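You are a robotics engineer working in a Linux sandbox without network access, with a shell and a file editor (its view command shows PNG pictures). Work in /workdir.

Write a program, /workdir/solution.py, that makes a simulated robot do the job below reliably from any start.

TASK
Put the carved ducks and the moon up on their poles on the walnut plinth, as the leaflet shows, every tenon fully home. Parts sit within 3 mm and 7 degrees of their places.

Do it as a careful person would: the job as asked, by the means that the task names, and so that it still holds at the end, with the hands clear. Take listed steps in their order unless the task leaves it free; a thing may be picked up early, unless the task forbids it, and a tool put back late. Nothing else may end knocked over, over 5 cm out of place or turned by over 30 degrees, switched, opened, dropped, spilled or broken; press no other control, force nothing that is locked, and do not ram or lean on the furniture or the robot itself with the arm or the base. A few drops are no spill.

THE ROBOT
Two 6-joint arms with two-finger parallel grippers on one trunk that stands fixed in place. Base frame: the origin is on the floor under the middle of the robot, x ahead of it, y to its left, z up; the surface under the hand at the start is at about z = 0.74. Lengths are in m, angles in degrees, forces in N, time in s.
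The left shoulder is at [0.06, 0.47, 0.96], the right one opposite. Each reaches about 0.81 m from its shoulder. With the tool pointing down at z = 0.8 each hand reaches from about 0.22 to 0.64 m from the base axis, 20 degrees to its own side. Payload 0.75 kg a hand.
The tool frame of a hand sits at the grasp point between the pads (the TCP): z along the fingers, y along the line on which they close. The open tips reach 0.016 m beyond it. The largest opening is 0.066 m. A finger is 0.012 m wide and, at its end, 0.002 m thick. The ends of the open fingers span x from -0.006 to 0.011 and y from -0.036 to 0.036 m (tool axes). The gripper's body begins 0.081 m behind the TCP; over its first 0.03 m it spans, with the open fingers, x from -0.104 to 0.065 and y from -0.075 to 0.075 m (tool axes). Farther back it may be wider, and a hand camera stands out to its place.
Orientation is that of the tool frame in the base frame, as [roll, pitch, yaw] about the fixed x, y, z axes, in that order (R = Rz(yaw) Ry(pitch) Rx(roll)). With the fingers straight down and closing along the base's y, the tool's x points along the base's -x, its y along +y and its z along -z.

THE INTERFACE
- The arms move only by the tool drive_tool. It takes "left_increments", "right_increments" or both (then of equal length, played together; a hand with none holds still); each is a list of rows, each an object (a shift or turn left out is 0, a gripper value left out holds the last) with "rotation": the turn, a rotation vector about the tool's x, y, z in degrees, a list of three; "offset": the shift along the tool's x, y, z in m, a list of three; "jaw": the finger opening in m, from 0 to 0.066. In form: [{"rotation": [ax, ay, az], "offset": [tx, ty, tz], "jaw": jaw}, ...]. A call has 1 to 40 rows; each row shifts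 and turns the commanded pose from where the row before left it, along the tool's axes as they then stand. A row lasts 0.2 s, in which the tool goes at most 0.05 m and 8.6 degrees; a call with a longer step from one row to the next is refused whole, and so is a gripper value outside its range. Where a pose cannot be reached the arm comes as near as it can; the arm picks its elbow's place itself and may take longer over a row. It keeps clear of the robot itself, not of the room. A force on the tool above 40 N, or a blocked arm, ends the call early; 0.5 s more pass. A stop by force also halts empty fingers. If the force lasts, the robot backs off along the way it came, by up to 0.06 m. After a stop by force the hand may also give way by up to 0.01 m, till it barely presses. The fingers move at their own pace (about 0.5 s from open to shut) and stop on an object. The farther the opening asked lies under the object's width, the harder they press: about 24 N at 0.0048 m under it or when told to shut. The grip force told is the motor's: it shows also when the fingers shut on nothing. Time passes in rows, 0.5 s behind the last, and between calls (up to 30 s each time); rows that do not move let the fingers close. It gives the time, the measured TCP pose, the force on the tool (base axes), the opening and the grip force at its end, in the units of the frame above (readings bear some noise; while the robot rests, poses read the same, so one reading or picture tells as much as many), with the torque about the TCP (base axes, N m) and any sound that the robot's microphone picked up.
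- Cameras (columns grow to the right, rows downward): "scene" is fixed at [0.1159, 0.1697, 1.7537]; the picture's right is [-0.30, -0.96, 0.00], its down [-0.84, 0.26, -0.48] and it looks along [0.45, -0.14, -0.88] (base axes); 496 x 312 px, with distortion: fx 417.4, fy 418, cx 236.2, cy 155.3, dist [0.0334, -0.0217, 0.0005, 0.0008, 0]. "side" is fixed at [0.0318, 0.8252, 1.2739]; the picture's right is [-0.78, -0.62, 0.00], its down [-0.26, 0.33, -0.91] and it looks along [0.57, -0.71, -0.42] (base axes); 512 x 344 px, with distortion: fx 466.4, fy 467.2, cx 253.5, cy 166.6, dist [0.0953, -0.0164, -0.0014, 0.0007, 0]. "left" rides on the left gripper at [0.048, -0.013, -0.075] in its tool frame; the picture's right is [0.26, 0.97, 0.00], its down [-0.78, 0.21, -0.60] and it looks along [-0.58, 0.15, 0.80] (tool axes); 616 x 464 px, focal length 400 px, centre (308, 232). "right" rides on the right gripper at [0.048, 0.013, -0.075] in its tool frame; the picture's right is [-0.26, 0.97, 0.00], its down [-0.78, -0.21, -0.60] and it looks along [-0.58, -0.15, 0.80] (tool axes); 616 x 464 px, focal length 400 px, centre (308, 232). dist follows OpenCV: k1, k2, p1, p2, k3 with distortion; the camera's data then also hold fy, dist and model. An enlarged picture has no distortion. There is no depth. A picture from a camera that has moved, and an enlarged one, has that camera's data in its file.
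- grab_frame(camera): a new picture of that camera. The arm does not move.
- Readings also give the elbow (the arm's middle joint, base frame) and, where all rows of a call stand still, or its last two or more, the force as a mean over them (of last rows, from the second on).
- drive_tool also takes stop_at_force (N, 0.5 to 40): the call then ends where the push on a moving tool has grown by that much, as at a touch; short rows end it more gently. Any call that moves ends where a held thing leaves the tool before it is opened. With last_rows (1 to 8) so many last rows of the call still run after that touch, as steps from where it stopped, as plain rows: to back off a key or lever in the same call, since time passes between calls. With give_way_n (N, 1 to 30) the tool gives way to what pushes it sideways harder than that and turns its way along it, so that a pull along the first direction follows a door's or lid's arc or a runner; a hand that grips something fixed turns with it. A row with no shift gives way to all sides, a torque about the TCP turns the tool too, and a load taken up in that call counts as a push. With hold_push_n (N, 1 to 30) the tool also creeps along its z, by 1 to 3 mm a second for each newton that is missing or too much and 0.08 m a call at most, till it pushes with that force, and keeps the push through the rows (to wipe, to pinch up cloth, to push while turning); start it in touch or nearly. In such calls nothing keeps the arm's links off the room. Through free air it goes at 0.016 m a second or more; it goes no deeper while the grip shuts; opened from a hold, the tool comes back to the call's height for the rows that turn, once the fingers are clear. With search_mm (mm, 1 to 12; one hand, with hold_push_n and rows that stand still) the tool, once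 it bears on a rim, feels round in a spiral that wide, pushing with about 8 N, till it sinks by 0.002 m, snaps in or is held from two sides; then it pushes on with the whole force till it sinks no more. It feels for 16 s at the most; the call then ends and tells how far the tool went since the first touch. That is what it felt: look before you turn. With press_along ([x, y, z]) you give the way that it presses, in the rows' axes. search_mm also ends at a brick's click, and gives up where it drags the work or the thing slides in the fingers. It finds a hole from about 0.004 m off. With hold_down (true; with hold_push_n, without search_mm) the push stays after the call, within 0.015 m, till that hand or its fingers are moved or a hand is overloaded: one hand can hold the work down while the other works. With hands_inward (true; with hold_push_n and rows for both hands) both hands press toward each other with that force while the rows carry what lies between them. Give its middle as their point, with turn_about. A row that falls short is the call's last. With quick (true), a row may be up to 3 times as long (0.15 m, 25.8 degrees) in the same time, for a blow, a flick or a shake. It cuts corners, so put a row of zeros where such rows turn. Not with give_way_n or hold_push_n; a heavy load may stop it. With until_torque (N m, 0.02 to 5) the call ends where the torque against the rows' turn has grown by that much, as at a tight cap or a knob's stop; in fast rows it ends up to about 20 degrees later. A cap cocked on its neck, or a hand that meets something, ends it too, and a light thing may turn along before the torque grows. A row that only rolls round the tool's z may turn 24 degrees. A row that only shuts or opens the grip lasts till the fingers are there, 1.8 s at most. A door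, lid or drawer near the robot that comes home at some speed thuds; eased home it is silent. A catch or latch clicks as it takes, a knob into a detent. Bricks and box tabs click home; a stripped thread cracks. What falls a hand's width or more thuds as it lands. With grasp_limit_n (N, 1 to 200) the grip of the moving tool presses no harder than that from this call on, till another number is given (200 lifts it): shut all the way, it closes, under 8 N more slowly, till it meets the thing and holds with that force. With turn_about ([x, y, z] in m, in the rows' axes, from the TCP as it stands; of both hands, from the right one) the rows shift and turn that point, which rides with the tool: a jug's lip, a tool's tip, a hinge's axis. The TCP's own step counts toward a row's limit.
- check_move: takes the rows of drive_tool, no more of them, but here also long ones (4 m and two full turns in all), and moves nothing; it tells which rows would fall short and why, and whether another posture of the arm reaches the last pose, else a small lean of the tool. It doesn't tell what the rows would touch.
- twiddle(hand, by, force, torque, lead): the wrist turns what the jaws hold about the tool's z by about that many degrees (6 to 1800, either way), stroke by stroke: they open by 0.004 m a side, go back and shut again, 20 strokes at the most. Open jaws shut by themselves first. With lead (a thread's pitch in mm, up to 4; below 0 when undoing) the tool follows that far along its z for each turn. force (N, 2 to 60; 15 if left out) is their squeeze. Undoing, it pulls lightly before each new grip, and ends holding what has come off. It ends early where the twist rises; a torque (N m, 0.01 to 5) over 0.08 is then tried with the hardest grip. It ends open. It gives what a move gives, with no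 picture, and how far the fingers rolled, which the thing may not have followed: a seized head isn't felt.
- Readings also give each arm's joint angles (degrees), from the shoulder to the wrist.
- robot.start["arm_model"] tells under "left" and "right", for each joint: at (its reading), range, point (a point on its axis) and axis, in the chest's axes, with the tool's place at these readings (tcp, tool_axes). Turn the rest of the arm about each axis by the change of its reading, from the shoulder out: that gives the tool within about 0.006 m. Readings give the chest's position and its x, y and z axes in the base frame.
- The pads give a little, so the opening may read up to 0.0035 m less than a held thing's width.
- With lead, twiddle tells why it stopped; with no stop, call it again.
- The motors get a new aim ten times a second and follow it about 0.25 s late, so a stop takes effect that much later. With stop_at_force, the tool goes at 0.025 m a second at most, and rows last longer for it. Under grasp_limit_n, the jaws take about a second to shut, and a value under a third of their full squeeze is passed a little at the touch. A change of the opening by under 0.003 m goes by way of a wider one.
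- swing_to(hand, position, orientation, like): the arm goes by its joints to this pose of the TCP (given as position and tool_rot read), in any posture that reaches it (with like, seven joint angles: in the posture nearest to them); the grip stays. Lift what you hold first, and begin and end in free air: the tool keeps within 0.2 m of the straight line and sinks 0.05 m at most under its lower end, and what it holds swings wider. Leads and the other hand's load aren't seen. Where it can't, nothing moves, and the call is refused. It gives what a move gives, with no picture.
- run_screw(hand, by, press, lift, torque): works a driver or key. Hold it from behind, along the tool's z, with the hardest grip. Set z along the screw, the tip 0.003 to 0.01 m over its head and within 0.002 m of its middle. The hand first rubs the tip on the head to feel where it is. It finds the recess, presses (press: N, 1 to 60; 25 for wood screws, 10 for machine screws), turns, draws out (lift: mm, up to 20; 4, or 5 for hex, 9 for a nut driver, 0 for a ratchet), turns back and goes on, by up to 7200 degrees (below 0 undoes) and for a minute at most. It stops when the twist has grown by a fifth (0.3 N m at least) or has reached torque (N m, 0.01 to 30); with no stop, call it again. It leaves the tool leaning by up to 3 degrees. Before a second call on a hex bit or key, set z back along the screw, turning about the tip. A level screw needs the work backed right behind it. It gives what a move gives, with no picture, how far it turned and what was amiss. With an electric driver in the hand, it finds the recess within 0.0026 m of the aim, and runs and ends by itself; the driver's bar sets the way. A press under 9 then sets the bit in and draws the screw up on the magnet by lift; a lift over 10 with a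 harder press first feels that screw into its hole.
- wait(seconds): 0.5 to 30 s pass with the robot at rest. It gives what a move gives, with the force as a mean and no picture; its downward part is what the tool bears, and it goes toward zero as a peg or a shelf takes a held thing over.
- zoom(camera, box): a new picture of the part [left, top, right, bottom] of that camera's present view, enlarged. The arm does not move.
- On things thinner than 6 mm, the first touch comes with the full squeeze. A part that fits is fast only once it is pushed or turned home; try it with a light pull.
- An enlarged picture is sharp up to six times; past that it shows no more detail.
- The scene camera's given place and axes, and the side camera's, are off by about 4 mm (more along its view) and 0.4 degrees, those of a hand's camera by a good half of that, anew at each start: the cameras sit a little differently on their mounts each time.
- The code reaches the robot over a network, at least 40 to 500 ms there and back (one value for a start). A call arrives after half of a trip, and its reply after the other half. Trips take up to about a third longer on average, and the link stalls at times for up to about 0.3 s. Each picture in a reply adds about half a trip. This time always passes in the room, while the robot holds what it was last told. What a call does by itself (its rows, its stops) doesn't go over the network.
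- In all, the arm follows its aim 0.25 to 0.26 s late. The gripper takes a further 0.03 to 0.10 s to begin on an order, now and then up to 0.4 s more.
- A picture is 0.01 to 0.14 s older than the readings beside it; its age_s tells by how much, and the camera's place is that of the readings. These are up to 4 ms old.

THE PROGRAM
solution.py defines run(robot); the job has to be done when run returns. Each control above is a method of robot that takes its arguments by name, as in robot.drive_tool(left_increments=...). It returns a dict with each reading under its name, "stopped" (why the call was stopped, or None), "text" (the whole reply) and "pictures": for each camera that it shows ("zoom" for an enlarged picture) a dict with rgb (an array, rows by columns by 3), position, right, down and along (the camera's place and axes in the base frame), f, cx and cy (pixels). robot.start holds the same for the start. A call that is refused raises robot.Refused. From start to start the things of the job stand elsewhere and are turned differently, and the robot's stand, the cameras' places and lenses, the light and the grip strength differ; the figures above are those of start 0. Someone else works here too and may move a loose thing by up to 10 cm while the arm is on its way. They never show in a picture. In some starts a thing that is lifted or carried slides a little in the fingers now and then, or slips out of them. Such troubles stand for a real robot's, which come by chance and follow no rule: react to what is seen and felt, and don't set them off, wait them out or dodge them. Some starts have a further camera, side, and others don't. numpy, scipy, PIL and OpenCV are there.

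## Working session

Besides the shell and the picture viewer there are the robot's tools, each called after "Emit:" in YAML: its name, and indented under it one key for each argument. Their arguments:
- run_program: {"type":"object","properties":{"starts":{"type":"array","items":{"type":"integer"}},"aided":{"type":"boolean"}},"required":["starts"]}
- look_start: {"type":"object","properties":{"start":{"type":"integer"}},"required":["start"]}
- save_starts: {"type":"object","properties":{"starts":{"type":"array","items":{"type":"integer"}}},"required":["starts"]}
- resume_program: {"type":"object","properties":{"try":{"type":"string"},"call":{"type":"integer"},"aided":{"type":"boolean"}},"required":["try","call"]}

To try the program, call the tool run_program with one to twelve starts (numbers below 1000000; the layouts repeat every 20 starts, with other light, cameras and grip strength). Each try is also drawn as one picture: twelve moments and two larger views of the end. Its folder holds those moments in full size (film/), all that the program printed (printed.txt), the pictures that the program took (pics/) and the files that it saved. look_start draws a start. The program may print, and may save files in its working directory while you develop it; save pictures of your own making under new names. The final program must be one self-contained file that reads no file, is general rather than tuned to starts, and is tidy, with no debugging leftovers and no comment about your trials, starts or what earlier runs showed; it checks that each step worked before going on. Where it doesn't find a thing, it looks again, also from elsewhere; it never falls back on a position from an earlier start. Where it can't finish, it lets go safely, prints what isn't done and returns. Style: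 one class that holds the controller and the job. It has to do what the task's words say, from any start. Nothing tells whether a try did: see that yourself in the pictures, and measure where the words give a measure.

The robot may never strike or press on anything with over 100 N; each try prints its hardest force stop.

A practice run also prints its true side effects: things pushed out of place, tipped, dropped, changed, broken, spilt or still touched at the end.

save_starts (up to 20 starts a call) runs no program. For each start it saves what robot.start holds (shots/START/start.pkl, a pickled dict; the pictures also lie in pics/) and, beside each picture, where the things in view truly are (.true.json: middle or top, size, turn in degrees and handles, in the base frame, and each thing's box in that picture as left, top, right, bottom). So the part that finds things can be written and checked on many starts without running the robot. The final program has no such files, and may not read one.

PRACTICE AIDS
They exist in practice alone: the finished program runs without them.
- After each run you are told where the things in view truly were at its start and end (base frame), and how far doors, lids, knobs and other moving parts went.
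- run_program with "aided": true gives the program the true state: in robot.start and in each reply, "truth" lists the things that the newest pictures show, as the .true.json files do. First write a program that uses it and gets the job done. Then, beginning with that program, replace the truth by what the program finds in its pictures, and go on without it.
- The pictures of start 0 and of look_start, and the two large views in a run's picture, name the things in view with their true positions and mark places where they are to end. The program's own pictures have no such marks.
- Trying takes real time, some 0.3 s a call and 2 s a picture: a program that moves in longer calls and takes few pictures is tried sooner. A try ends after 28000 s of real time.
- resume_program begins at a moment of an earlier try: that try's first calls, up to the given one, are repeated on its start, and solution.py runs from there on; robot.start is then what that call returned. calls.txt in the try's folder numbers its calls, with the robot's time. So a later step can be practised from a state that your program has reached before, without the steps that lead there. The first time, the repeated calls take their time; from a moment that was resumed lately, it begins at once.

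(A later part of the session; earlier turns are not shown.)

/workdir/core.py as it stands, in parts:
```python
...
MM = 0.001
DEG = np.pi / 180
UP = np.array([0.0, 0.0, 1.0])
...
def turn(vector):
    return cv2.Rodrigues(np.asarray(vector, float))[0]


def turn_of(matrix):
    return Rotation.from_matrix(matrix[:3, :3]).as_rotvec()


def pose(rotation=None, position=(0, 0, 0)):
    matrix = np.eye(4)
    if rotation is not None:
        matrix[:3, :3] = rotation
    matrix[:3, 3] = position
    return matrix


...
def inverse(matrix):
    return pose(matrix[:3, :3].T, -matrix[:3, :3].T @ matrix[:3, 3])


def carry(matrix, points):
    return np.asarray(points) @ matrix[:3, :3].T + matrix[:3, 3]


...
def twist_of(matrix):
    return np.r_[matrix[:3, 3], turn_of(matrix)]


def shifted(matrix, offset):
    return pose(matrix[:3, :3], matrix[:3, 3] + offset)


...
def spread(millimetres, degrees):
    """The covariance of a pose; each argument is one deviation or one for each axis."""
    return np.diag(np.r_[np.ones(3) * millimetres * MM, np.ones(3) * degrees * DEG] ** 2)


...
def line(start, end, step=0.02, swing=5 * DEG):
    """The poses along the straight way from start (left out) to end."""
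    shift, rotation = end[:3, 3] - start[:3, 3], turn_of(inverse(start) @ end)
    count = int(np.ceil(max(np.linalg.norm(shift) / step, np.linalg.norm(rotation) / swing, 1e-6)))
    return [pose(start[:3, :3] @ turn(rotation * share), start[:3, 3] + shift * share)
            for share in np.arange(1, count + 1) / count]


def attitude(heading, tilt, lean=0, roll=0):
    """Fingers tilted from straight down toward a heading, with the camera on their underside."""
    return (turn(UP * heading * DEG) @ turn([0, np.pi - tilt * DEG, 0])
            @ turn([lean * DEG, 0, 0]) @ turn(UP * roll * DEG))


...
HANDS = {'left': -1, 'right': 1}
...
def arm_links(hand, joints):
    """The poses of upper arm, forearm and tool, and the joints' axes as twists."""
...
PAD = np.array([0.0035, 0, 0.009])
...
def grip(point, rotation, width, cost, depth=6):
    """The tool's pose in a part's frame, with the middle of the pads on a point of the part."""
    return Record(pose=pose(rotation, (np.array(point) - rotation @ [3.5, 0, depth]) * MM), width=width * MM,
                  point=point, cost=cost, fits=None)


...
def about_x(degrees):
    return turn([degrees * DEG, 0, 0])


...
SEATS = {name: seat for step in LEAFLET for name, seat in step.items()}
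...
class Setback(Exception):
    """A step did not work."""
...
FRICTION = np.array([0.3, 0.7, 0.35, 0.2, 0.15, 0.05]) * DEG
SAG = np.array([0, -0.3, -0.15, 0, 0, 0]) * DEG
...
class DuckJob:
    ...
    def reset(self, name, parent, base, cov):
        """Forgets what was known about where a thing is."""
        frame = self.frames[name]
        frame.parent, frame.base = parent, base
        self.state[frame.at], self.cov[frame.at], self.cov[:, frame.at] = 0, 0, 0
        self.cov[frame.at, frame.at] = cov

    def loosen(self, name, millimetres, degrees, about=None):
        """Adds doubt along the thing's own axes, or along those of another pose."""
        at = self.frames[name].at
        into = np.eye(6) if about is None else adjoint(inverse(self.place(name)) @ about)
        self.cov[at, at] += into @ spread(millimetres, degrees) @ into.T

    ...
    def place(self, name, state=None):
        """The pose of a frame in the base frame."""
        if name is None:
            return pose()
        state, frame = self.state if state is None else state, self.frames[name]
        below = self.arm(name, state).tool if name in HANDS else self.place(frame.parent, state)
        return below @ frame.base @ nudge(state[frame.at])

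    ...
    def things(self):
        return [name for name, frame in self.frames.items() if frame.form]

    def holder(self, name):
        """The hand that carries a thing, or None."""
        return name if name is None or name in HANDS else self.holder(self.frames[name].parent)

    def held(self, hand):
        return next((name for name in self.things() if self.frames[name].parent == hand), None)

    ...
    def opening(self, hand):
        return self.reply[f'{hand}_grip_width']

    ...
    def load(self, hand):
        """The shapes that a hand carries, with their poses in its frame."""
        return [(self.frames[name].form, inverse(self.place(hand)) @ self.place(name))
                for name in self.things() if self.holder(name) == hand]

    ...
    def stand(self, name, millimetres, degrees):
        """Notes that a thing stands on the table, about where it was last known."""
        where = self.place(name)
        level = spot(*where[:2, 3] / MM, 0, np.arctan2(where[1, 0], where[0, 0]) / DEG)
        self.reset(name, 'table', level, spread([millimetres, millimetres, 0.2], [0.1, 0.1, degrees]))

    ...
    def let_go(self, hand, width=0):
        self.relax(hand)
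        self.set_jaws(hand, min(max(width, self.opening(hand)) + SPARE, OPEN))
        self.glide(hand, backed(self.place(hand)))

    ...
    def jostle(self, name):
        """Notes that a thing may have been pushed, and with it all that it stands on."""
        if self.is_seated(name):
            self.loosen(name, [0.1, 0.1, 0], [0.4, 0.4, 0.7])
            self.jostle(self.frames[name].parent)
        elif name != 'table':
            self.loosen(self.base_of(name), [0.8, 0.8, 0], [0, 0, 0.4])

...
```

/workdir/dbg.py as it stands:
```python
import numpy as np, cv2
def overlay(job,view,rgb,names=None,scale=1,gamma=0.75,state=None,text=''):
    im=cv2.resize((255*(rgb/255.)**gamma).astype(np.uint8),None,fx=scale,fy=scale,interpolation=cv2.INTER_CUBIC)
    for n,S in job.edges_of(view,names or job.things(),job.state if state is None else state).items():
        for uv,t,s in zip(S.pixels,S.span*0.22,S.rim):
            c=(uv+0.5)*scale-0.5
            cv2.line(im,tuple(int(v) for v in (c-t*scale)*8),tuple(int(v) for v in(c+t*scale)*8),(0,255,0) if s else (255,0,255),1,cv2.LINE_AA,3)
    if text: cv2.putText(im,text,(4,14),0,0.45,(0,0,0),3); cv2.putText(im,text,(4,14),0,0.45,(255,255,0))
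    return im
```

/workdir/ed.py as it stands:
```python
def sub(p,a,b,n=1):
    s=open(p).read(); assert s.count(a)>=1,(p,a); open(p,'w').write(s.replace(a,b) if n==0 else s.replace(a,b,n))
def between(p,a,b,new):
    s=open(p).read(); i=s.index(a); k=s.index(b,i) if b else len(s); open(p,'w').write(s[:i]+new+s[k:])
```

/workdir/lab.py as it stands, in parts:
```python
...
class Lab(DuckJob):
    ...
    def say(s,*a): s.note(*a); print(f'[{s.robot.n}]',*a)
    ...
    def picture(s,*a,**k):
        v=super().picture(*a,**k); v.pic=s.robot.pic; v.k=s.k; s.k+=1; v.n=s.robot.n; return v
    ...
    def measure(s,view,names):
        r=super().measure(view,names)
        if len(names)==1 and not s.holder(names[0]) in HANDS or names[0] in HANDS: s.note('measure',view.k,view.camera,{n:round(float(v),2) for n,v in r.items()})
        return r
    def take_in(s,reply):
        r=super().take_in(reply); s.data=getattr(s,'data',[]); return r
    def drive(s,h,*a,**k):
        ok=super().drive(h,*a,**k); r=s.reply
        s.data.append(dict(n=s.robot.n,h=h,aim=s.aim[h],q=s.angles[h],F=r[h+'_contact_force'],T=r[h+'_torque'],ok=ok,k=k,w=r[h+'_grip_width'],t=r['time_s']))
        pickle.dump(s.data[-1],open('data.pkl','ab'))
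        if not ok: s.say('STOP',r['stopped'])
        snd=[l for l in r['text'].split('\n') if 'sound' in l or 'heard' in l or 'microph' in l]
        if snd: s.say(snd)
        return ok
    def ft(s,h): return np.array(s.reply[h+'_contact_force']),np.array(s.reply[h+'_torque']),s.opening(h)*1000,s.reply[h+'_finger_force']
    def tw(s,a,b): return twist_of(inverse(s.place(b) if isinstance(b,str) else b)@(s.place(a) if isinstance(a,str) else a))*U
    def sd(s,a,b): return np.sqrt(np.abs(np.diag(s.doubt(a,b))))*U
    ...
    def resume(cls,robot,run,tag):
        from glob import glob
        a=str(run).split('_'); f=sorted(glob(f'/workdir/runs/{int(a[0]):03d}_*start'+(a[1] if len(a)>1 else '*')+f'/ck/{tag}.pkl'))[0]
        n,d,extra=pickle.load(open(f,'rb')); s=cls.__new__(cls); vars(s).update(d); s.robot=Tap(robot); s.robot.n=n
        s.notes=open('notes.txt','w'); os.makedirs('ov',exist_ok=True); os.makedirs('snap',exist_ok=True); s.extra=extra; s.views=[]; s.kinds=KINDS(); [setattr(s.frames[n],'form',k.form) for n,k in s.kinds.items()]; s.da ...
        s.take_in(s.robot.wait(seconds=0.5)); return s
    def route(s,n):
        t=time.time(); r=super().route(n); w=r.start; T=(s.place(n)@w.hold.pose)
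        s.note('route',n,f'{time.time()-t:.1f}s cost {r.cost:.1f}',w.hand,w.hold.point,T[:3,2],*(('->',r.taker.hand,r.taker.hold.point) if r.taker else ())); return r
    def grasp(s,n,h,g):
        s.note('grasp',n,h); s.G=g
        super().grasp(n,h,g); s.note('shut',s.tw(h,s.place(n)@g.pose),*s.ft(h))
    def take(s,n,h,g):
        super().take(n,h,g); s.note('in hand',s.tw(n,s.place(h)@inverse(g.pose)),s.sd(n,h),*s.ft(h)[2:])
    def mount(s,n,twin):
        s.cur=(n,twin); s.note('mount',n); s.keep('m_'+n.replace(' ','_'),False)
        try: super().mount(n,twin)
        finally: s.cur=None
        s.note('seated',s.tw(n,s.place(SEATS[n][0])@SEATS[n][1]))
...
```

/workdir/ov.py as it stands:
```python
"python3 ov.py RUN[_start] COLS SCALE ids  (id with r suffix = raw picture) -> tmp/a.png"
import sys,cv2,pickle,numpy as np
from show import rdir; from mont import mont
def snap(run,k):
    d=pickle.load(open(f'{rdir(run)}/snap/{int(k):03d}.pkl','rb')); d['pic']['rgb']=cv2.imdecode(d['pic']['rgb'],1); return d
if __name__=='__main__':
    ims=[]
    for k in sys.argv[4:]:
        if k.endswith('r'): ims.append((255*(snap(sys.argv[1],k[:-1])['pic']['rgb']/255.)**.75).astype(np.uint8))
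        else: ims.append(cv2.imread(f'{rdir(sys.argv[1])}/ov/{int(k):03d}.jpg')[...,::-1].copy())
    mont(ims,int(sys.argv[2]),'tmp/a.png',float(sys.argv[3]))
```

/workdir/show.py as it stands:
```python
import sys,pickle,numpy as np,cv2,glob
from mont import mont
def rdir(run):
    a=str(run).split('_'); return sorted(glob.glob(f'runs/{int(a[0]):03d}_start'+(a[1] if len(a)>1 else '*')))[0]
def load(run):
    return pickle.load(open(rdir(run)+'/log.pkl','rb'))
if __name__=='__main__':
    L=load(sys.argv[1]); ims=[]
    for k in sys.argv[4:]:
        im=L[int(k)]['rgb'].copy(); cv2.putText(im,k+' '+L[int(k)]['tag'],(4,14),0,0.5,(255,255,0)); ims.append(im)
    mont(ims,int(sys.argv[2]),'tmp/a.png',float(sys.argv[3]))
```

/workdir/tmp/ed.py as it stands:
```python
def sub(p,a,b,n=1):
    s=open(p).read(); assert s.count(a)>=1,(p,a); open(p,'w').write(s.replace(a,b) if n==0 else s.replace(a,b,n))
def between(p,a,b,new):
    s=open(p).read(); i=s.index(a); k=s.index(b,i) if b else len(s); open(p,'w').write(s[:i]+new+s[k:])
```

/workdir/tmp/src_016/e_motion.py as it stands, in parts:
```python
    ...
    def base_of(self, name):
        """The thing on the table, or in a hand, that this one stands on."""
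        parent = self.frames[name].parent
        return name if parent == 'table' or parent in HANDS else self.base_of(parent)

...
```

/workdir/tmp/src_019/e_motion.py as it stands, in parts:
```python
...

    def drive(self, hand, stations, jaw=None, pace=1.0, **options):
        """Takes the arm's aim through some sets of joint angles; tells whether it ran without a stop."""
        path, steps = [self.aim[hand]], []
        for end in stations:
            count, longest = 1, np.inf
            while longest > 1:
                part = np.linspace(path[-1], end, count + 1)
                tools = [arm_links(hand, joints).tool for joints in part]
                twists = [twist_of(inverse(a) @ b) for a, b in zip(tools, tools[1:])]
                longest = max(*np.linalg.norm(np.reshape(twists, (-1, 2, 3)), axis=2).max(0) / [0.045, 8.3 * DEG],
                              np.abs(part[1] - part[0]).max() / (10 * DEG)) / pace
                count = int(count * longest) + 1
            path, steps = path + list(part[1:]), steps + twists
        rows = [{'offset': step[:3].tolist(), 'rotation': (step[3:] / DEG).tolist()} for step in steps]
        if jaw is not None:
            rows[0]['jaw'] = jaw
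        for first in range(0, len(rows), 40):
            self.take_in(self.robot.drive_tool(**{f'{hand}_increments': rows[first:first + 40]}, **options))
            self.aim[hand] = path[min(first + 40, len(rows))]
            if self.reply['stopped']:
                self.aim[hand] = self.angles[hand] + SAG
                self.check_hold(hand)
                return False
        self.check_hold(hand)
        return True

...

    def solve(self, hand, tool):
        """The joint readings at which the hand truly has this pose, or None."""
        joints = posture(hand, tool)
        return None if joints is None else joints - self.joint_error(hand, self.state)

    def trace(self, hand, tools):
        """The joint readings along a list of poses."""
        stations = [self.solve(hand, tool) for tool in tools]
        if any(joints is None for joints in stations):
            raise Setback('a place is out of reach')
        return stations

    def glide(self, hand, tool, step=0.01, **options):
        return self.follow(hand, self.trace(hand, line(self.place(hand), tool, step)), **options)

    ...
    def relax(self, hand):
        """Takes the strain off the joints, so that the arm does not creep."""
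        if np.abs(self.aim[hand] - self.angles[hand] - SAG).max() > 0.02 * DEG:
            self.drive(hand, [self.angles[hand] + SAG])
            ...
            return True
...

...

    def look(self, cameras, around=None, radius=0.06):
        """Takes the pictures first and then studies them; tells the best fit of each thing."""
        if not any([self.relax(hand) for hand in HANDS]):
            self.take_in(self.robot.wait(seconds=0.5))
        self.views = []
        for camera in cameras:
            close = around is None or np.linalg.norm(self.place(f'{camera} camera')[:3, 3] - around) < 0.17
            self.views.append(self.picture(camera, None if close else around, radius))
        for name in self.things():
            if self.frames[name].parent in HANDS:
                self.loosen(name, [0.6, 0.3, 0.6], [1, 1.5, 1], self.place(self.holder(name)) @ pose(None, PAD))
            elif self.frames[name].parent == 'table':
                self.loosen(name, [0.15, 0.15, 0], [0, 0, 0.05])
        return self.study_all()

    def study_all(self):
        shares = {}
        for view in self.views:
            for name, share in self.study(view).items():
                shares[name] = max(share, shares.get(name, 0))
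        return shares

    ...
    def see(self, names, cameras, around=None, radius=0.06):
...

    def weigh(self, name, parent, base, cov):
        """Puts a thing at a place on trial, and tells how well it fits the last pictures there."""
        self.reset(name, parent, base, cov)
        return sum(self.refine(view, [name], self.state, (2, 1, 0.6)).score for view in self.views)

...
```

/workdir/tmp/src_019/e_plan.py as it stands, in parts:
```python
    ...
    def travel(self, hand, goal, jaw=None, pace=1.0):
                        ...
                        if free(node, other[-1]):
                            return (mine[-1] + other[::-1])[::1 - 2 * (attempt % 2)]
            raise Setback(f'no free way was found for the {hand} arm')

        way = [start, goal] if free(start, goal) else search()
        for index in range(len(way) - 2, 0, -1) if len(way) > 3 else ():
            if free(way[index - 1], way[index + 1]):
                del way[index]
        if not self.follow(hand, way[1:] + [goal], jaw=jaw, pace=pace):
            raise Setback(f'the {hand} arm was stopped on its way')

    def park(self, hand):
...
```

```bash
cd /workdir && python3 - <<'E'
import pickle,glob,numpy as np
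np.set_printoptions(precision=2,suppress=True,linewidth=200)
from core import *
for st,a,b in((15,930,945),(18,982,997),(8,1113,1128)):
    f=open(glob.glob(f'runs/019*start{st}/data.pkl')[0],'rb'); print(st)
    while True:
        try: d=pickle.load(f)
        except EOFError: break
        if a<=d['n']<=b: 
            T=arm_links(d['h'],d['q']).tool
            print(d['n'],d['h'],round(d['t'],1),T[:3,3]*1000,turn_of(attitude(0,0).T@T[:3,:3])/DEG,np.array(d['F']),np.array(d['T']),d['w'],d['k'])
E
```

```text
15
930 right 1485.3 [ 494.74 -207.48  846.69] [-13.22  11.42 -86.01] [-9.5 -3.7 -1.4] [-0.05 -0.1  -0.08] 0.0265 {}
932 right 1488.2 [ 497.74 -205.08  837.8 ] [-12.91  10.3  -85.85] [-1.4 -0.4  1.8] [-0.04 -0.11 -0.07] 0.0265 {}
933 right 1489.8 [ 496.22 -206.7   837.89] [-12.68  10.97 -85.96] [2.7 1.8 2.9] [-0.09  0.08 -0.01] 0.0265 {}
934 right 1491.0 [ 491.94 -205.98  818.89] [-12.66  10.85 -85.87] [2.4 0.6 2.5] [-0.1   0.01 -0.05] 0.0265 {'pace': 0.2}
935 right 1492.7 [ 490.05 -207.47  812.29] [-13.23  11.2  -85.43] [ 0.2 -0.5  1.1] [-0.06  0.03 -0.07] 0.0265 {}
936 right 1494.3 [ 490.24 -205.37  814.78] [-12.95  10.7  -86.  ] [-1.3  0.9  2.6] [-0.07 -0.01 -0.06] 0.0265 {}
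937 right 1496.0 [ 490.12 -207.89  812.69] [-12.67  11.32 -86.01] [-5.1 -3.1  2.8] [-0.07  0.01 -0.02] 0.0265 {}
938 right 1497.6 [ 491.82 -206.59  813.  ] [-12.56  10.63 -85.97] [3.5 1.9 1.6] [-0.07  0.05  0.07] 0.0265 {}
939 right 1498.5 [ 490.04 -206.58  813.59] [-12.88  11.11 -85.93] [-7.9 -2.9 -0.2] [-0.02 -0.12 -0.04] 0.0265 {}
940 right 1499.5 [ 490.82 -206.68  814.28] [-12.8   10.99 -85.94] [-5.4 -3.2  0. ] [ 0.07 -0.07 -0.03] 0.0139 {'jaw': 0}
941 right 1501.2 [ 490.26 -207.17  820.69] [-12.97  11.38 -86.09] [-0.2  0.5 -7.2] [ 0.03 -0.19 -0.03] 0.0131 {}
942 right 1502.6 [ 490.84 -207.68  845.21] [-12.66  11.06 -86.03] [ 1.5 -0.3 -7.9] [ 0.09 -0.1   0.02] 0.013 {}
943 left 1503.4 [470.62 169.17 868.88] [-118.16   14.76  111.31] [ 1.5 -1.4 -1.5] [0.02 0.   0.06] 0.0251 {}
944 right 1504.3 [ 490.7  -207.71  846.18] [-12.64  11.13 -86.03] [ 1.4 -0.3 -2.1] [ 0.07 -0.06 -0.02] 0.013 {}
18
982 right 1666.6 [ 498.75 -201.98  838.8 ] [ -7.78   9.72 -89.49] [ 2.2  1.  -1.9] [ 0.04 -0.05 -0.04] 0.0273 {}
984 right 1669.8 [ 498.42 -202.79  835.19] [ -7.78   9.34 -89.32] [2.  0.1 2.3] [-0.09  0.04  0.06] 0.0273 {}
985 right 1671.4 [ 495.53 -204.08  814.38] [ -7.24   9.12 -89.43] [0.8 0.1 2.5] [ 0.    0.04 -0.07] 0.0273 {'pace': 0.2}
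986 right 1673.1 [ 492.93 -203.28  808.69] [ -7.62   9.36 -89.4 ] [1.2 0.6 1.9] [-0.12  0.05 -0.06] 0.0273 {}
987 right 1674.8 [ 493.83 -205.97  807.18] [ -7.76   9.53 -89.48] [3.3 1.9 1.1] [-0.06  0.03 -0.07] 0.0273 {}
988 right 1676.5 [ 492.51 -204.6   806.09] [ -7.56   9.58 -89.6 ] [2.5 0.4 0.2] [ 0.   -0.07 -0.02] 0.0273 {}
989 right 1678.2 [ 494.35 -202.17  811.08] [ -7.47   9.23 -89.52] [-2.1 -0.5  1.6] [-0.03 -0.07  0.  ] 0.0273 {}
990 right 1679.9 [ 493.61 -203.2   810.29] [ -7.48   9.31 -89.42] [2.9 0.6 2.1] [-0.11  0.03 -0.04] 0.0273 {}
991 right 1681.0 [ 492.62 -203.79  809.59] [ -7.55   9.59 -89.47] [ 2.9  2.2 -1.1] [-0.04  0.03 -0.06] 0.0273 {}
992 right 1682.2 [ 493.62 -203.79  809.69] [ -7.47   9.33 -89.41] [-1.  -0.9  0.1] [ 0.06 -0.19 -0.05] 0.0136 {'jaw': 0}
993 right 1684.0 [ 492.42 -204.98  817.89] [ -7.61   9.66 -89.46] [ 4.5  2.3 -6.6] [ 0.02 -0.23 -0.03] 0.0134 {}
994 right 1685.5 [ 492.74 -204.58  839.5 ] [ -7.47   9.72 -89.59] [ 2.6  1.2 -7.3] [ 0.06 -0.14  0.03] 0.0133 {}
995 left 1686.5 [462.32 163.89 865.09] [-114.71   15.55  111.41] [ 1.7 -4.3 -3.2] [0.07 0.02 0.06] 0.0251 {}
996 right 1687.4 [ 494.02 -203.79  842.29] [ -7.39   9.1  -89.55] [ 7.2  4.4 -2.4] [-0.01 -0.1   0.05] 0.0133 {}
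8
1113 right 1987.1 [ 508.83 -204.19  845.29] [ -6.52   9.54 -90.78] [-0.6 -0.3  0.8] [0.   0.06 0.1 ] 0.0272 {}
1115 right 1990.5 [ 504.92 -204.58  829.28] [ -7.38  10.25 -90.71] [-8.7 -4.3  0.3] [ 0.01 -0.1  -0.07] 0.0272 {}
1116 right 1992.3 [ 505.72 -204.79  828.8 ] [ -6.95  10.03 -90.83] [5.8 2.8 0.6] [-0.09  0.03 -0.07] 0.0272 {}
1117 right 1993.6 [ 502.61 -204.1   817.49] [ -6.78   9.74 -91.67] [2.2 0.7 1.9] [-0.11  0.04 -0.06] 0.0272 {'pace': 0.2}
1118 right 1995.4 [ 500.21 -203.99  808.89] [ -6.6    9.57 -91.38] [2.3 0.6 1.2] [-0.05  0.05  0.02] 0.0272 {}
1119 right 1996.4 [ 499.35 -204.07  810.19] [ -6.73   9.86 -91.36] [-3.1 -0.9  0.2] [-0.13  0.02 -0.04] 0.0272 {}
1120 right 1997.7 [ 499.73 -203.98  810.39] [ -6.8    9.76 -91.35] [-4.1 -2.4 -0.3] [-0.03 -0.17 -0.02] 0.0139 {'jaw': 0}
1121 right 1999.6 [ 500.35 -204.67  821.49] [ -6.63   9.97 -91.44] [ 0.8  0.7 -4.1] [ 0.02 -0.07  0.  ] 0.0138 {}
1122 right 2001.4 [ 499.73 -203.09  842.79] [ -7.12   9.75 -91.38] [ 3.7  3.4 -4.2] [-0.05 -0.03  0.13] 0.0138 {}
1123 left 2002.5 [489.24 162.85 871.79] [-119.45   12.48  109.78] [ 0.4 -1.3 -2.2] [ 0.03 -0.07  0.14] 0.0237 {}
1124 right 2003.5 [ 500.92 -202.39  844.49] [ -6.96   9.24 -91.22] [ 4.3  2.9 -0.6] [ 0.06 -0.01  0.11] 0.0138 {}
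1126 left 2012.4 [ 262.64  479.31 1028.61] [-1.13 -9.15 -0.87] [ 3.6 -0.4  2.1] [ 0.06  0.07 -0.12] 0.0237 {'jaw': None, 'pace': 1.0}
1127 right 2017.7 [320.11 -31.29 904.97] [-38.15  42.05  35.95] [ 6.2  5.2 -3.4] [-0.01 -0.06  0.15] 0.0138 {'jaw': None, 'pace': 1.0}
1128 left 2022.9 [331.92  45.77 918.48] [   4.21   66.43 -101.56] [-6.8  4.9  0.4] [ 0.04 -0.18  0.01] 0.0247 {'jaw': 0.025, 'pace': 1.0}
```

```bash
cd /workdir && grep -A4 -E "^\[992\] shut" runs/019*start18/notes.txt | cut -c1-200; python3 ov.py 19_15 2 1 267 268 && cp tmp/a.png tmp/b.png; python3 ov.py 19_18 2 1 269 270
```

```text
[992] shut [-0.21  0.08 -0.48  0.06  0.01  0.16] [-1.  -0.9  0.1] [ 0.06 -0.19 -0.05] 13.6 33.1
[997] pic 270 right f400 2.5s plinth:76 board:68 shortP:64 blackH:24 walnutH:81
[997] in hand [ 0.88 -3.36 -1.48 -5.12 -0.58  0.01] [1.12 0.52 0.74 0.77 1.26 0.38] 13.299999999999999 33.1
[997] route walnut head 2.8s cost 5.6 right None [-0.21  0.01 -0.98] -> left (-3, 0, 18)
[999] grasp walnut head left
```

View /workdir/tmp/b.png

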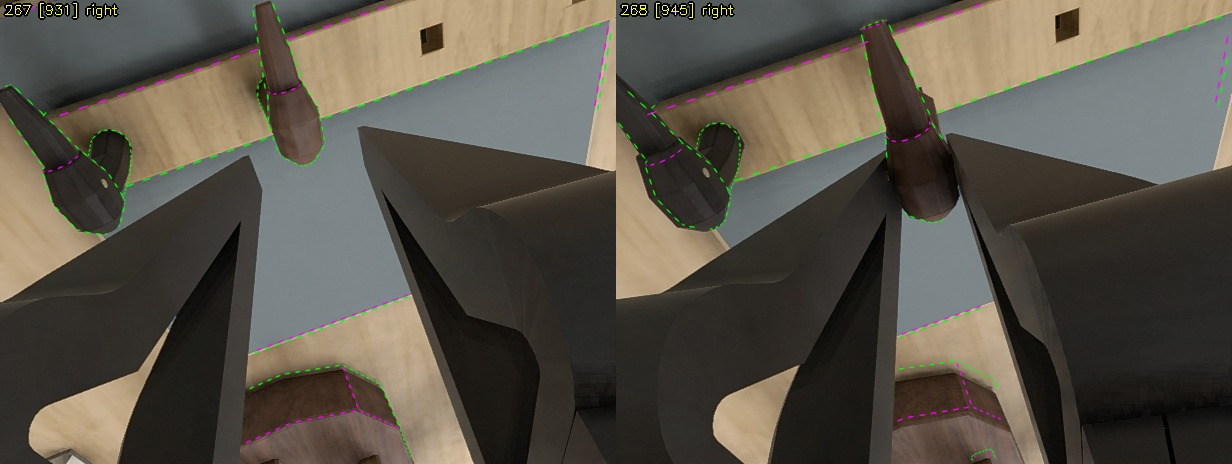

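```bash
cd /workdir && python3 - <<'E'
from ed import *
p='src/e_motion.py'
between(p,'    def drive(self','    def solve(self','''    def drive(self, hand, stations, jaw=None, pace=1.0):
        """Takes the arm's aim through some sets of joint angles."""
        path, steps = [self.aim[hand]], []
        for end in stations:
            count, longest = 1, np.inf
            while longest > 1:
                part = np.linspace(path[-1], end, count + 1)
                tools = [arm_links(hand, joints).tool for joints in part]
                twists = [twist_of(inverse(a) @ b) for a, b in zip(tools, tools[1:])]
                longest = max(*np.linalg.norm(np.reshape(twists, (-1, 2, 3)), axis=2).max(0) / [0.045, 8.3 * DEG],
                              np.abs(part[1] - part[0]).max() / (10 * DEG)) / pace
                count = int(count * longest) + 1
            path, steps = path + list(part[1:]), steps + twists
        rows = [{'offset': step[:3].tolist(), 'rotation': (step[3:] / DEG).tolist()} for step in steps]
        if jaw is not None:
            rows[0]['jaw'] = jaw
        for first in range(0, len(rows), 40):
            stopped = self.take_in(self.robot.drive_tool(**{f'{hand}_increments': rows[first:first + 40]}))['stopped']
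            self.aim[hand] = self.angles[hand] + SAG if stopped else path[min(first + 40, len(rows))]
            name = self.held(hand)
            if name and self.opening(hand) < 5 * MM:
                self.stand(name, 3, 3)
                raise Setback(f'the {name} slipped out of the fingers')
            if stopped:
                raise Setback(f'the {hand} arm was stopped on its way')

    def follow(self, hand, stations, **options):
        """Takes the arm itself through some joint readings: the aim leads by what sag and friction take."""
        aims, start, lead = [], self.angles[hand], self.aim[hand] - self.angles[hand] - SAG
        for end in stations:
            before, lead = lead, np.where(np.abs(end - start) > 0.01 * DEG, FRICTION * np.sign(end - start), lead)
            if np.abs(lead - before).max() > 0.1 * DEG:
                aims.append(start + SAG + lead)
            aims.append(end + SAG + lead)
            start = end
        self.drive(hand, aims, **options)
        self.aim[hand] = self.angles[hand] + SAG + lead

''')
sub(p,'        return self.follow(hand, self.trace(hand, line(self.place(hand), tool, step)), **options)','        self.follow(hand, self.trace(hand, line(self.place(hand), tool, step)), **options)')
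between(p,'    def look(self','    def study_all','''    def shoot(self, cameras, around=None, radius=0.06):
        """Lets the arms come to rest and takes a picture with each of some cameras."""
        if not any([self.relax(hand) for hand in HANDS]):
            self.take_in(self.robot.wait(seconds=0.5))
        self.views = []
        for camera in cameras:
            close = around is None or np.linalg.norm(self.place(f'{camera} camera')[:3, 3] - around) < 0.17
            self.views.append(self.picture(camera, None if close else around, radius))
        for name in self.things():
            if self.frames[name].parent in HANDS:
                self.loosen(name, [0.6, 0.3, 0.6], [1, 1.5, 1], self.place(self.holder(name)) @ pose(None, PAD))
            elif self.frames[name].parent == 'table':
                self.loosen(name, [0.15, 0.15, 0], [0, 0, 0.05])

    def look(self, cameras, around=None, radius=0.06):
        """Takes pictures and studies them; tells the best fit of each thing."""
        self.shoot(cameras, around, radius)
        return self.study_all()

''')
sub(p,'''    def weigh(self''','''    def rise_of(self, base, point):
        """How far a base has come up at a point of it, by the last pictures; the filter stays as it was."""
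        before, level = (self.state.copy(), self.cov.copy()), self.place(base)
        self.loosen(base, [2, 2, 6], [3, 3, 1], pose(None, point))
        for view in self.views:
            self.measure(view, [name for name in self.things() if self.base_of(name) == base])
        rise = carry(self.place(base) @ inverse(level), point)[2] - point[2]
        self.state, self.cov = before
        return rise

    def weigh(self''')
sub('src/e_plan.py','''        if not self.follow(hand, way[1:] + [goal], jaw=jaw, pace=pace):
            raise Setback(f'the {hand} arm was stopped on its way')
''','''        self.follow(hand, way[1:] + [goal], jaw=jaw, pace=pace)
''')
between('lab.py','    def drive(s,h','    def ft(s,h)','''    def drive(s,h,*a,**k):
        try: super().drive(h,*a,**k)
        finally:
            r=s.reply
            pickle.dump(dict(n=s.robot.n,h=h,aim=s.aim[h],q=s.angles[h],F=r[h+'_contact_force'],T=r[h+'_torque'],ok=not r['stopped'],k=k,w=r[h+'_grip_width'],t=r['time_s']),open('data.pkl','ab'))
            if r['stopped']: s.say('STOP',r['stopped'])
            snd=[l for l in r['text'].split('\\n') if 'sound' in l or 'heard' in l or 'microph' in l]
            if snd: s.say(snd)
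''')
E
./mk.sh; python3 -c "import core"; cat > solution.py <<'E'
from lab import *
def run(robot):
    s=Lab.resume(robot,'19_15','i_walnut_head_0')
    h='right'
    def tz():
        t={x['name']:x for x in s.robot.truth or []}
        return [(n,t[n].get('middle')) for n in t if 'board' in n or 'black duck head' in n]
    def meas(tag,pt):
        s.shoot([h,*s.fixed],pt,0.1); V=s.views
        a=s.rise_of('board',pt); s.views=V[:1]; b=s.rise_of('board',pt); s.views=V[:2]; c=s.rise_of('board',pt)
        print('   ',tag,f'rise all {a*1000:.1f} hand {b*1000:.1f} hand+scene {c*1000:.1f}',tz()); return a
    n='walnut head'
    way=s.route(n); print(way.start.hold.point,(s.place(n)@way.start.hold.pose)[:3,2])
    base=way.start.hold
    for i,lean in enumerate((0,0,0,13,13,0)):
        R=base.pose[:3,:3]
        hold=grip(base.point,about_x(lean)@R,15,0,9)
        if lean and (s.place(n)@hold.pose)[0,2]>0: hold=grip(base.point,about_x(-lean)@R,15,0,9)
        slot=s.slots[n][1]; pt=s.place(n)[:3,3]
        s.grasp(n,h,hold); start=s.place(h); print('trial',i,lean)
        s.glide(h,shifted(start,UP*0.008),0.004)
        r=meas('lift8',pt)
        if r>0.002:
            for ax in (1,0):
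                here=s.place(h); P=pose(s.place(n)[:3,:3],s.place(n)[:3,3]-UP*0.003)
                st=[P@pose(turn(np.eye(3)[ax]*a*DEG))@inverse(P)@here for a in (3,-3,3,-3,0)]
                s.follow(h,s.trace(h,st),pace=0.3)
                if meas(f'rock{ax}',pt)<0.002: break
        s.glide(h,shifted(start,UP*0.001),0.004)
        s.reset(n,'board',slot,spread(0.3,0.7)); s.loosen('board',[2,2,0],[0,0,1])
        s.let_go(h); s.see([n,'board'],[h])
E
cat runs/019*start15/calls.txt | sed -n '920,926p' | cut -c1-150; python3 -c "
import pickle; print(pickle.load(open('runs/019_start15/ck/i_walnut_head_0.pkl','rb'))[0])"; head -c 600 shots/0/pics/000_scene.true.json
```

```text
920 1462.0 s zoom
921 1462.2 s zoom
922 1462.3 s zoom
923 1462.5 s zoom
924 1478.7 s drive_tool
925 1479.5 s drive_tool
926 1480.4 s drive_tool
923
{"time_s": 0.0, "things": [{"name": "walnut plinth", "centre": [0.546, 0.125, 0.758], "size": [0.306, 0.13, 0.037], "yaw": -85.0, "tilt": 0, "foot_top_z": [0.74, 0.777], "box": [142, 151, 259, 227]}, {"name": "shortest pole", "centre": [0.51, 0.345, 0.787], "size": [0.016, 0.016, 0.073], "yaw": -90.0, "tilt": 0, "foot_top_z": [0.751, 0.824], "box": [114, 217, 126, 231]}, {"name": "cherry duck body", "centre": [0.587, -0.11, 0.767], "size": [0.091, 0.031, 0.037], "yaw": -90.0, "tilt": 0, "foot_top_z": [0.749, 0.786], "box": [269, 145, 302, 160]}, {"name": "cherry duck head", "centre": [0.523, -
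```

```bash
cd /workdir && sed -i "s/return \[(n,t\[n\].get('middle')) for n in t/return [(n,t[n].get('centre'),t[n].get('tilt')) for n in t/" solution.py && sed -i "s/t={x\['name'\]:x for x in s.robot.truth or \[\]}/T=s.robot.truth or []; T=T['things'] if isinstance(T,dict) else T; t={x['name']:x for x in T}/" solution.py && sed -n 5,8p solution.py
```

```text
    def tz():
        T=s.robot.truth or []; T=T['things'] if isinstance(T,dict) else T; t={x['name']:x for x in T}
        return [(n,t[n].get('centre'),t[n].get('tilt')) for n in t if 'board' in n or 'black duck head' in n]
    def meas(tag,pt):
```

Emit:
resume_program:
  try: "019_start15"
  call: 923
  aided: true

```text
start 15: the program crashed; ended at 1459 s after 0 calls; force stops 0; side effects: none; picture: runs/020_start15/film.png
truly, at the start (base frame, m): walnut plinth middle [0.536, 0.133, 0.758], turned -91.0 degrees; shortest pole middle [0.506, 0.357, 0.787], turned -98.0 degrees; cherry duck body middle [0.587, -0.11, 0.767], turned -90.0 degrees; cherry duck head middle [0.523, -0.216, 0.781], turned -90.0 degrees; short pole middle [0.524, 0.486, 0.8], turned -98.0 degrees; black duck body middle [0.459, -0.11, 0.767], turned -90.0 degrees; black duck head middle [0.651, -0.216, 0.781], turned -90.0 degrees; middle pole middle [0.515, 0.421, 0.812], turned -98.0 degrees; pale duck body middle [0.523, -0.11, 0.767], turned -90.0 degrees; pale duck head middle [0.459, -0.216, 0.781], turned -90.0 degrees; long pole middle [0.623, 0.472, 0.825], turned -98.0 degrees; walnut duck body middle [0.651, -0.11, 0.767], turned -90.0 degrees; walnut duck head middle [0.587, -0.216, 0.781], turned -90.0 degrees; longest pole middle [0.614, 0.407, 0.837], turned -98.0 degrees; gilded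 moon middle [0.605, 0.343, 0.789], turned -98.0 degrees; duck board middle [0.555, -0.155, 0.751], turned -90.0 degrees
truly, at the end (base frame, m): walnut plinth middle [0.536, 0.133, 0.758], turned -91.0 degrees; shortest pole middle [0.509, 0.205, 0.799], turned 0.0 degrees; cherry duck body middle [0.509, 0.214, 0.84], turned -90.0 degrees; cherry duck head middle [0.508, 0.175, 0.868], turned -92.0 degrees; short pole middle [0.506, 0.061, 0.812], turned 179.0 degrees; black duck body middle [0.506, 0.053, 0.865], turned 89.0 degrees; black duck head middle [0.553, -0.218, 0.781], turned -91.0 degrees; middle pole middle [0.569, 0.017, 0.824], turned 179.0 degrees; pale duck body middle [0.568, 0.008, 0.89], turned 89.0 degrees; pale duck head middle [0.569, 0.047, 0.918], turned 89.0 degrees; long pole middle [0.573, 0.247, 0.837], turned 179.0 degrees; walnut duck body middle [0.574, 0.255, 0.915], turned -92.0 degrees; walnut duck head middle [0.489, -0.217, 0.781], turned -91.0 degrees; longest pole middle [0.571, 0.132, 0.849], turned 179.0 degrees; gilded moon middle [0.571, 0.132, 0.946], turned -91.0 degrees; pole board middle [0.562, 0.414, 0.757], turned -98.0 degrees
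Traceback (most recent call last):
  File "solution.py", line 1, in <module>
    from lab import *
ModuleNotFoundError: No module named 'lab'
```

```bash
cd /workdir && sed -i '1i import sys; sys.path.insert(0,"/workdir")' solution.py && head -3 solution.py
```

```text
import sys; sys.path.insert(0,"/workdir")
from lab import *
def run(robot):
```

Emit:
resume_program:
  try: "019_start15"
  call: 923
  aided: true

```text
start 15: the program ran to its end; ended at 1649 s after 160 calls; force stops 0; side effects: none; picture: runs/021_start15/film.png
truly, at the start (base frame, m): walnut plinth middle [0.536, 0.133, 0.758], turned -91.0 degrees; shortest pole middle [0.506, 0.357, 0.787], turned -98.0 degrees; cherry duck body middle [0.587, -0.11, 0.767], turned -90.0 degrees; cherry duck head middle [0.523, -0.216, 0.781], turned -90.0 degrees; short pole middle [0.524, 0.486, 0.8], turned -98.0 degrees; black duck body middle [0.459, -0.11, 0.767], turned -90.0 degrees; black duck head middle [0.651, -0.216, 0.781], turned -90.0 degrees; middle pole middle [0.515, 0.421, 0.812], turned -98.0 degrees; pale duck body middle [0.523, -0.11, 0.767], turned -90.0 degrees; pale duck head middle [0.459, -0.216, 0.781], turned -90.0 degrees; long pole middle [0.623, 0.472, 0.825], turned -98.0 degrees; walnut duck body middle [0.651, -0.11, 0.767], turned -90.0 degrees; walnut duck head middle [0.587, -0.216, 0.781], turned -90.0 degrees; longest pole middle [0.614, 0.407, 0.837], turned -98.0 degrees; gilded moon middle [0.605, 0.343, 0.789], turned -98.0 degrees; duck board middle [0.555, -0.155, 0.751], turned -90.0 degrees
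truly, at the end (base frame, m): walnut plinth middle [0.536, 0.133, 0.758], turned -91.0 degrees; shortest pole middle [0.509, 0.205, 0.799], turned 0.0 degrees; cherry duck body middle [0.509, 0.214, 0.84], turned -90.0 degrees; cherry duck head middle [0.508, 0.175, 0.868], turned -92.0 degrees; short pole middle [0.506, 0.061, 0.812], turned 179.0 degrees; black duck body middle [0.506, 0.053, 0.865], turned 89.0 degrees; black duck head middle [0.54, -0.223, 0.781], turned -93.0 degrees; middle pole middle [0.569, 0.017, 0.824], turned 179.0 degrees; pale duck body middle [0.568, 0.008, 0.89], turned 89.0 degrees; pale duck head middle [0.569, 0.047, 0.918], turned 89.0 degrees; long pole middle [0.573, 0.247, 0.837], turned 179.0 degrees; walnut duck body middle [0.574, 0.255, 0.915], turned -92.0 degrees; walnut duck head middle [0.476, -0.221, 0.781], turned -92.0 degrees; longest pole middle [0.571, 0.132, 0.849], turned 179.0 degrees; gilded moon middle [0.571, 0.132, 0.946], turned -91.0 degrees; duck board middle [0.447, -0.159, 0.751], turned -93.0 degrees
(-1, 0, 39.5) [-0.    0.01 -1.  ]
trial 0 0
    lift8 rise all -0.2 hand 0.2 hand+scene -0.1 [('black duck head', [0.553, -0.218, 0.781], 0), ('duck board', [0.458, -0.157, 0.751], 0)]
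trial 1 0
    lift8 rise all -0.1 hand 0.3 hand+scene -0.1 [('black duck head', [0.553, -0.219, 0.781], 0), ('duck board', [0.458, -0.157, 0.751], 0)]
trial 2 0
    lift8 rise all -0.1 hand 0.7 hand+scene 0.0 [('black duck head', [0.552, -0.22, 0.781], 0), ('duck board', [0.457, -0.158, 0.751], 0)]
trial 3 13
    lift8 rise all -0.0 hand 0.4 hand+scene -0.3 [('black duck head', [0.545, -0.222, 0.781], 0), ('duck board', [0.451, -0.158, 0.751], 0)]
trial 4 13
    lift8 rise all -0.0 hand -0.5 hand+scene -0.3 [('black duck head', [0.54, -0.223, 0.781], 0), ('duck board', [0.447, -0.158, 0.751], 0)]
trial 5 0
    lift8 rise all 0.2 hand 0.3 hand+scene 0.1 [('black duck head', [0.54, -0.223, 0.781], 0), ('duck board', [0.447, -0.159, 0.751], 0)]
```

```bash
cd /workdir && cat > solution.py <<'E'
import sys; sys.path.insert(0,"/workdir")
from lab import *
def run(robot):
    s=Lab.resume(robot,'19_15','i_walnut_head_0')
    h='right'
    def tz():
        T=s.robot.truth or []; T=T['things'] if isinstance(T,dict) else T; t={x['name']:x for x in T}
        return [(n[:5],t[n].get('centre'),t[n].get('tilt')) for n in t if 'duck board' in n or 'black duck head' in n]
    def meas(tag,pt):
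        s.shoot([h,*s.fixed],pt,0.1); V=s.views
        a=s.rise_of('board',pt); s.views=V[:1]; b=s.rise_of('board',pt); s.views=V[:2]; c=s.rise_of('board',pt)
        print('   ',tag,f'rise all {a*1000:.1f} hand {b*1000:.1f} hand+scene {c*1000:.1f}',tz()); s.views=V; return a
    n='walnut head'
    base=s.route(n).start.hold
    SEATS[n]=s.slots[n]; s.watch=lambda *a,**k:None
    for i,lean in enumerate((13,13,0,13,0,13,0,0)):
        R=base.pose[:3,:3]
        hold=grip(base.point,about_x(lean)@R,15,0,9)
        if lean and (s.place(n)@hold.pose)[0,2]>0: hold=grip(base.point,about_x(-lean)@R,15,0,9)
        pt=s.place(n)[:3,3]
        s.grasp(n,h,hold); start=s.place(h); print('trial',i,lean)
        s.glide(h,shifted(start,UP*0.012),0.004); s.glide(h,shifted(start,UP*0.018))
        s.loosen(n,1.5,5); s.jostle('board')
        r=meas('lift18',pt)
        if r>0.002:
            for ax in (1,0,1,0):
                here=s.place(h); P=pose(s.place(n)[:3,:3],s.place(n)[:3,3]-UP*0.009)
                st=[P@pose(turn(np.eye(3)[ax]*a*DEG))@inverse(P)@here for a in (4,-4,4,-4,0)]
                s.follow(h,s.trace(h,st),pace=0.3)
                if meas(f'rock{ax}',pt)<0.002: break
            else: return
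            s.loosen('board',[2,2,0],[0,0,1])
        s.see([n,'board'],[h,*s.fixed],pt,0.1)
        print('    in hand',s.tw(n,s.place(h)@inverse(hold.pose)))
        s.mount(n,pose())
E
```

```text
(no output)
```

Emit:
resume_program:
  try: "019_start15"
  call: 923
  aided: true

```text
start 15: the program crashed; ended at 1500 s after 28 calls; force stops 0; side effects: walnut head is still touched; picture: runs/022_start15/film.png
truly, at the start (base frame, m): walnut plinth middle [0.536, 0.133, 0.758], turned -91.0 degrees; shortest pole middle [0.506, 0.357, 0.787], turned -98.0 degrees; cherry duck body middle [0.587, -0.11, 0.767], turned -90.0 degrees; cherry duck head middle [0.523, -0.216, 0.781], turned -90.0 degrees; short pole middle [0.524, 0.486, 0.8], turned -98.0 degrees; black duck body middle [0.459, -0.11, 0.767], turned -90.0 degrees; black duck head middle [0.651, -0.216, 0.781], turned -90.0 degrees; middle pole middle [0.515, 0.421, 0.812], turned -98.0 degrees; pale duck body middle [0.523, -0.11, 0.767], turned -90.0 degrees; pale duck head middle [0.459, -0.216, 0.781], turned -90.0 degrees; long pole middle [0.623, 0.472, 0.825], turned -98.0 degrees; walnut duck body middle [0.651, -0.11, 0.767], turned -90.0 degrees; walnut duck head middle [0.587, -0.216, 0.781], turned -90.0 degrees; longest pole middle [0.614, 0.407, 0.837], turned -98.0 degrees; gilded moon middle [0.605, 0.343, 0.789], turned -98.0 degrees; duck board middle [0.555, -0.155, 0.751], turned -90.0 degrees
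truly, at the end (base frame, m): walnut plinth middle [0.536, 0.133, 0.758], turned -91.0 degrees; shortest pole middle [0.509, 0.205, 0.799], turned 0.0 degrees; cherry duck body middle [0.509, 0.214, 0.84], turned -90.0 degrees; cherry duck head middle [0.508, 0.175, 0.868], turned -92.0 degrees; short pole middle [0.506, 0.061, 0.812], turned 179.0 degrees; black duck body middle [0.506, 0.053, 0.865], turned 89.0 degrees; black duck head middle [0.552, -0.219, 0.781], turned -91.0 degrees; middle pole middle [0.569, 0.017, 0.824], turned 179.0 degrees; pale duck body middle [0.568, 0.008, 0.89], turned 89.0 degrees; pale duck head middle [0.569, 0.047, 0.918], turned 89.0 degrees; long pole middle [0.573, 0.247, 0.837], turned 179.0 degrees; walnut duck body middle [0.574, 0.255, 0.915], turned -92.0 degrees; walnut duck head middle [0.491, -0.217, 0.801], turned -90.0 degrees; longest pole middle [0.571, 0.132, 0.849], turned 179.0 degrees; gilded moon middle [0.571, 0.132, 0.946], turned -91.0 degrees; duck board middle [0.457, -0.157, 0.751], turned -91.0 degrees
trial 0 13
    lift18 rise all -0.1 hand -0.4 hand+scene -0.2 [('black', [0.552, -0.219, 0.781], 0), ('duck ', [0.457, -0.157, 0.751], 0)]
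    in hand [-0.47 -1.45 -2.12 -1.44 -0.08  0.8 ]
Traceback (most recent call last):
  File "solution.py", line 35, in run
    s.mount(n,pose())
    ~~~~~~~^^^^^^^^^^
  File "/workdir/lab.py", line 79, in mount
    s.cur=(n,twin); s.note('mount',n); s.keep('m_'+n.replace(' ','_'),False)
                                       ~~~~~~^^^^^^^^^^^^^^^^^^^^^^^^^^^^^^^
  File "/workdir/lab.py", line 62, in keep
    pickle.dump((s.robot.n,d,extra),open(f'ck/{tag}.pkl','wb')); (s.say if loud else s.note)('checkpoint',tag)
    ~~~~~~~~~~~^^^^^^^^^^^^^^^^^^^^^^^^^^^^^^^^^^^^^^^^^^^^^^^^
AttributeError: Can't get local object 'run.<locals>.<lambda>'
```

```bash
cd /workdir && sed -i 's/s.watch=lambda \*a,\*\*k:None/s.watch=s.keep=lambda *a,**k:None/' solution.py && grep -n watch solution.py
```

```text
15:    SEATS[n]=s.slots[n]; s.watch=s.keep=lambda *a,**k:None
```

Emit:
resume_program:
  try: "019_start15"
  call: 923
  aided: true

```text
start 15: the program crashed; ended at 1719 s after 201 calls; force stops 0; side effects: walnut head is still touched; picture: runs/023_start15/film.png
truly, at the start (base frame, m): walnut plinth middle [0.536, 0.133, 0.758], turned -91.0 degrees; shortest pole middle [0.506, 0.357, 0.787], turned -98.0 degrees; cherry duck body middle [0.587, -0.11, 0.767], turned -90.0 degrees; cherry duck head middle [0.523, -0.216, 0.781], turned -90.0 degrees; short pole middle [0.524, 0.486, 0.8], turned -98.0 degrees; black duck body middle [0.459, -0.11, 0.767], turned -90.0 degrees; black duck head middle [0.651, -0.216, 0.781], turned -90.0 degrees; middle pole middle [0.515, 0.421, 0.812], turned -98.0 degrees; pale duck body middle [0.523, -0.11, 0.767], turned -90.0 degrees; pale duck head middle [0.459, -0.216, 0.781], turned -90.0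 degrees; long pole middle [0.623, 0.472, 0.825], turned -98.0 degrees; walnut duck body middle [0.651, -0.11, 0.767], turned -90.0 degrees; walnut duck head middle [0.587, -0.216, 0.781], turned -90.0 degrees; longest pole middle [0.614, 0.407, 0.837], turned -98.0 degrees; gilded moon middle [0.605, 0.343, 0.789], turned -98.0 degrees; duck board middle [0.555, -0.155, 0.751], turned -90.0 degrees
truly, at the end (base frame, m): walnut plinth middle [0.536, 0.133, 0.758], turned -91.0 degrees; shortest pole middle [0.509, 0.205, 0.799], turned 0.0 degrees; cherry duck body middle [0.509, 0.214, 0.84], turned -90.0 degrees; cherry duck head middle [0.508, 0.175, 0.868], turned -92.0 degrees; short pole middle [0.506, 0.061, 0.812], turned 179.0 degrees; black duck body middle [0.506, 0.053, 0.865], turned 89.0 degrees; black duck head middle [0.538, -0.221, 0.781], turned -92.0 degrees; middle pole middle [0.569, 0.017, 0.824], turned 179.0 degrees; pale duck body middle [0.568, 0.008, 0.89], turned 89.0 degrees; pale duck head middle [0.569, 0.047, 0.918], turned 89.0 degrees; long pole middle [0.573, 0.247, 0.837], turned 179.0 degrees; walnut duck body middle [0.574, 0.255, 0.915], turned -92.0 degrees; walnut duck head middle [0.469, -0.232, 0.796], turned -93.0 degrees; longest pole middle [0.571, 0.132, 0.849], turned 179.0 degrees; gilded moon middle [0.571, 0.132, 0.946], turned -91.0 degrees; duck board middle [0.445, -0.157, 0.751], turned -92.0 degrees
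trial 0 13
    lift18 rise all -0.1 hand -0.3 hand+scene -0.1 [('black', [0.552, -0.218, 0.781], 0), ('duck ', [0.457, -0.157, 0.751], 0)]
    in hand [ 0.11 -2.34 -2.58 -2.79 -0.78  0.84]
trial 1 13
    lift18 rise all 0.0 hand 0.3 hand+scene -0.3 [('black', [0.538, -0.221, 0.781], 0), ('duck ', [0.445, -0.157, 0.751], 0)]
    in hand [-2.93 -2.22 -0.51 -3.58  3.07  0.82]
Traceback (most recent call last):
  File "solution.py", line 35, in run
    s.mount(n,pose())
    ~~~~~~~^^^^^^^^^^
  File "/workdir/lab.py", line 80, in mount
    try: super().mount(n,twin)
         ~~~~~~~~~~~~~^^^^^^^^
  File "/workdir/core.py", line 1588, in mount
    raise Setback(f'the {name} did not go into its seat')
core.Setback: the walnut head did not go into its seat
```

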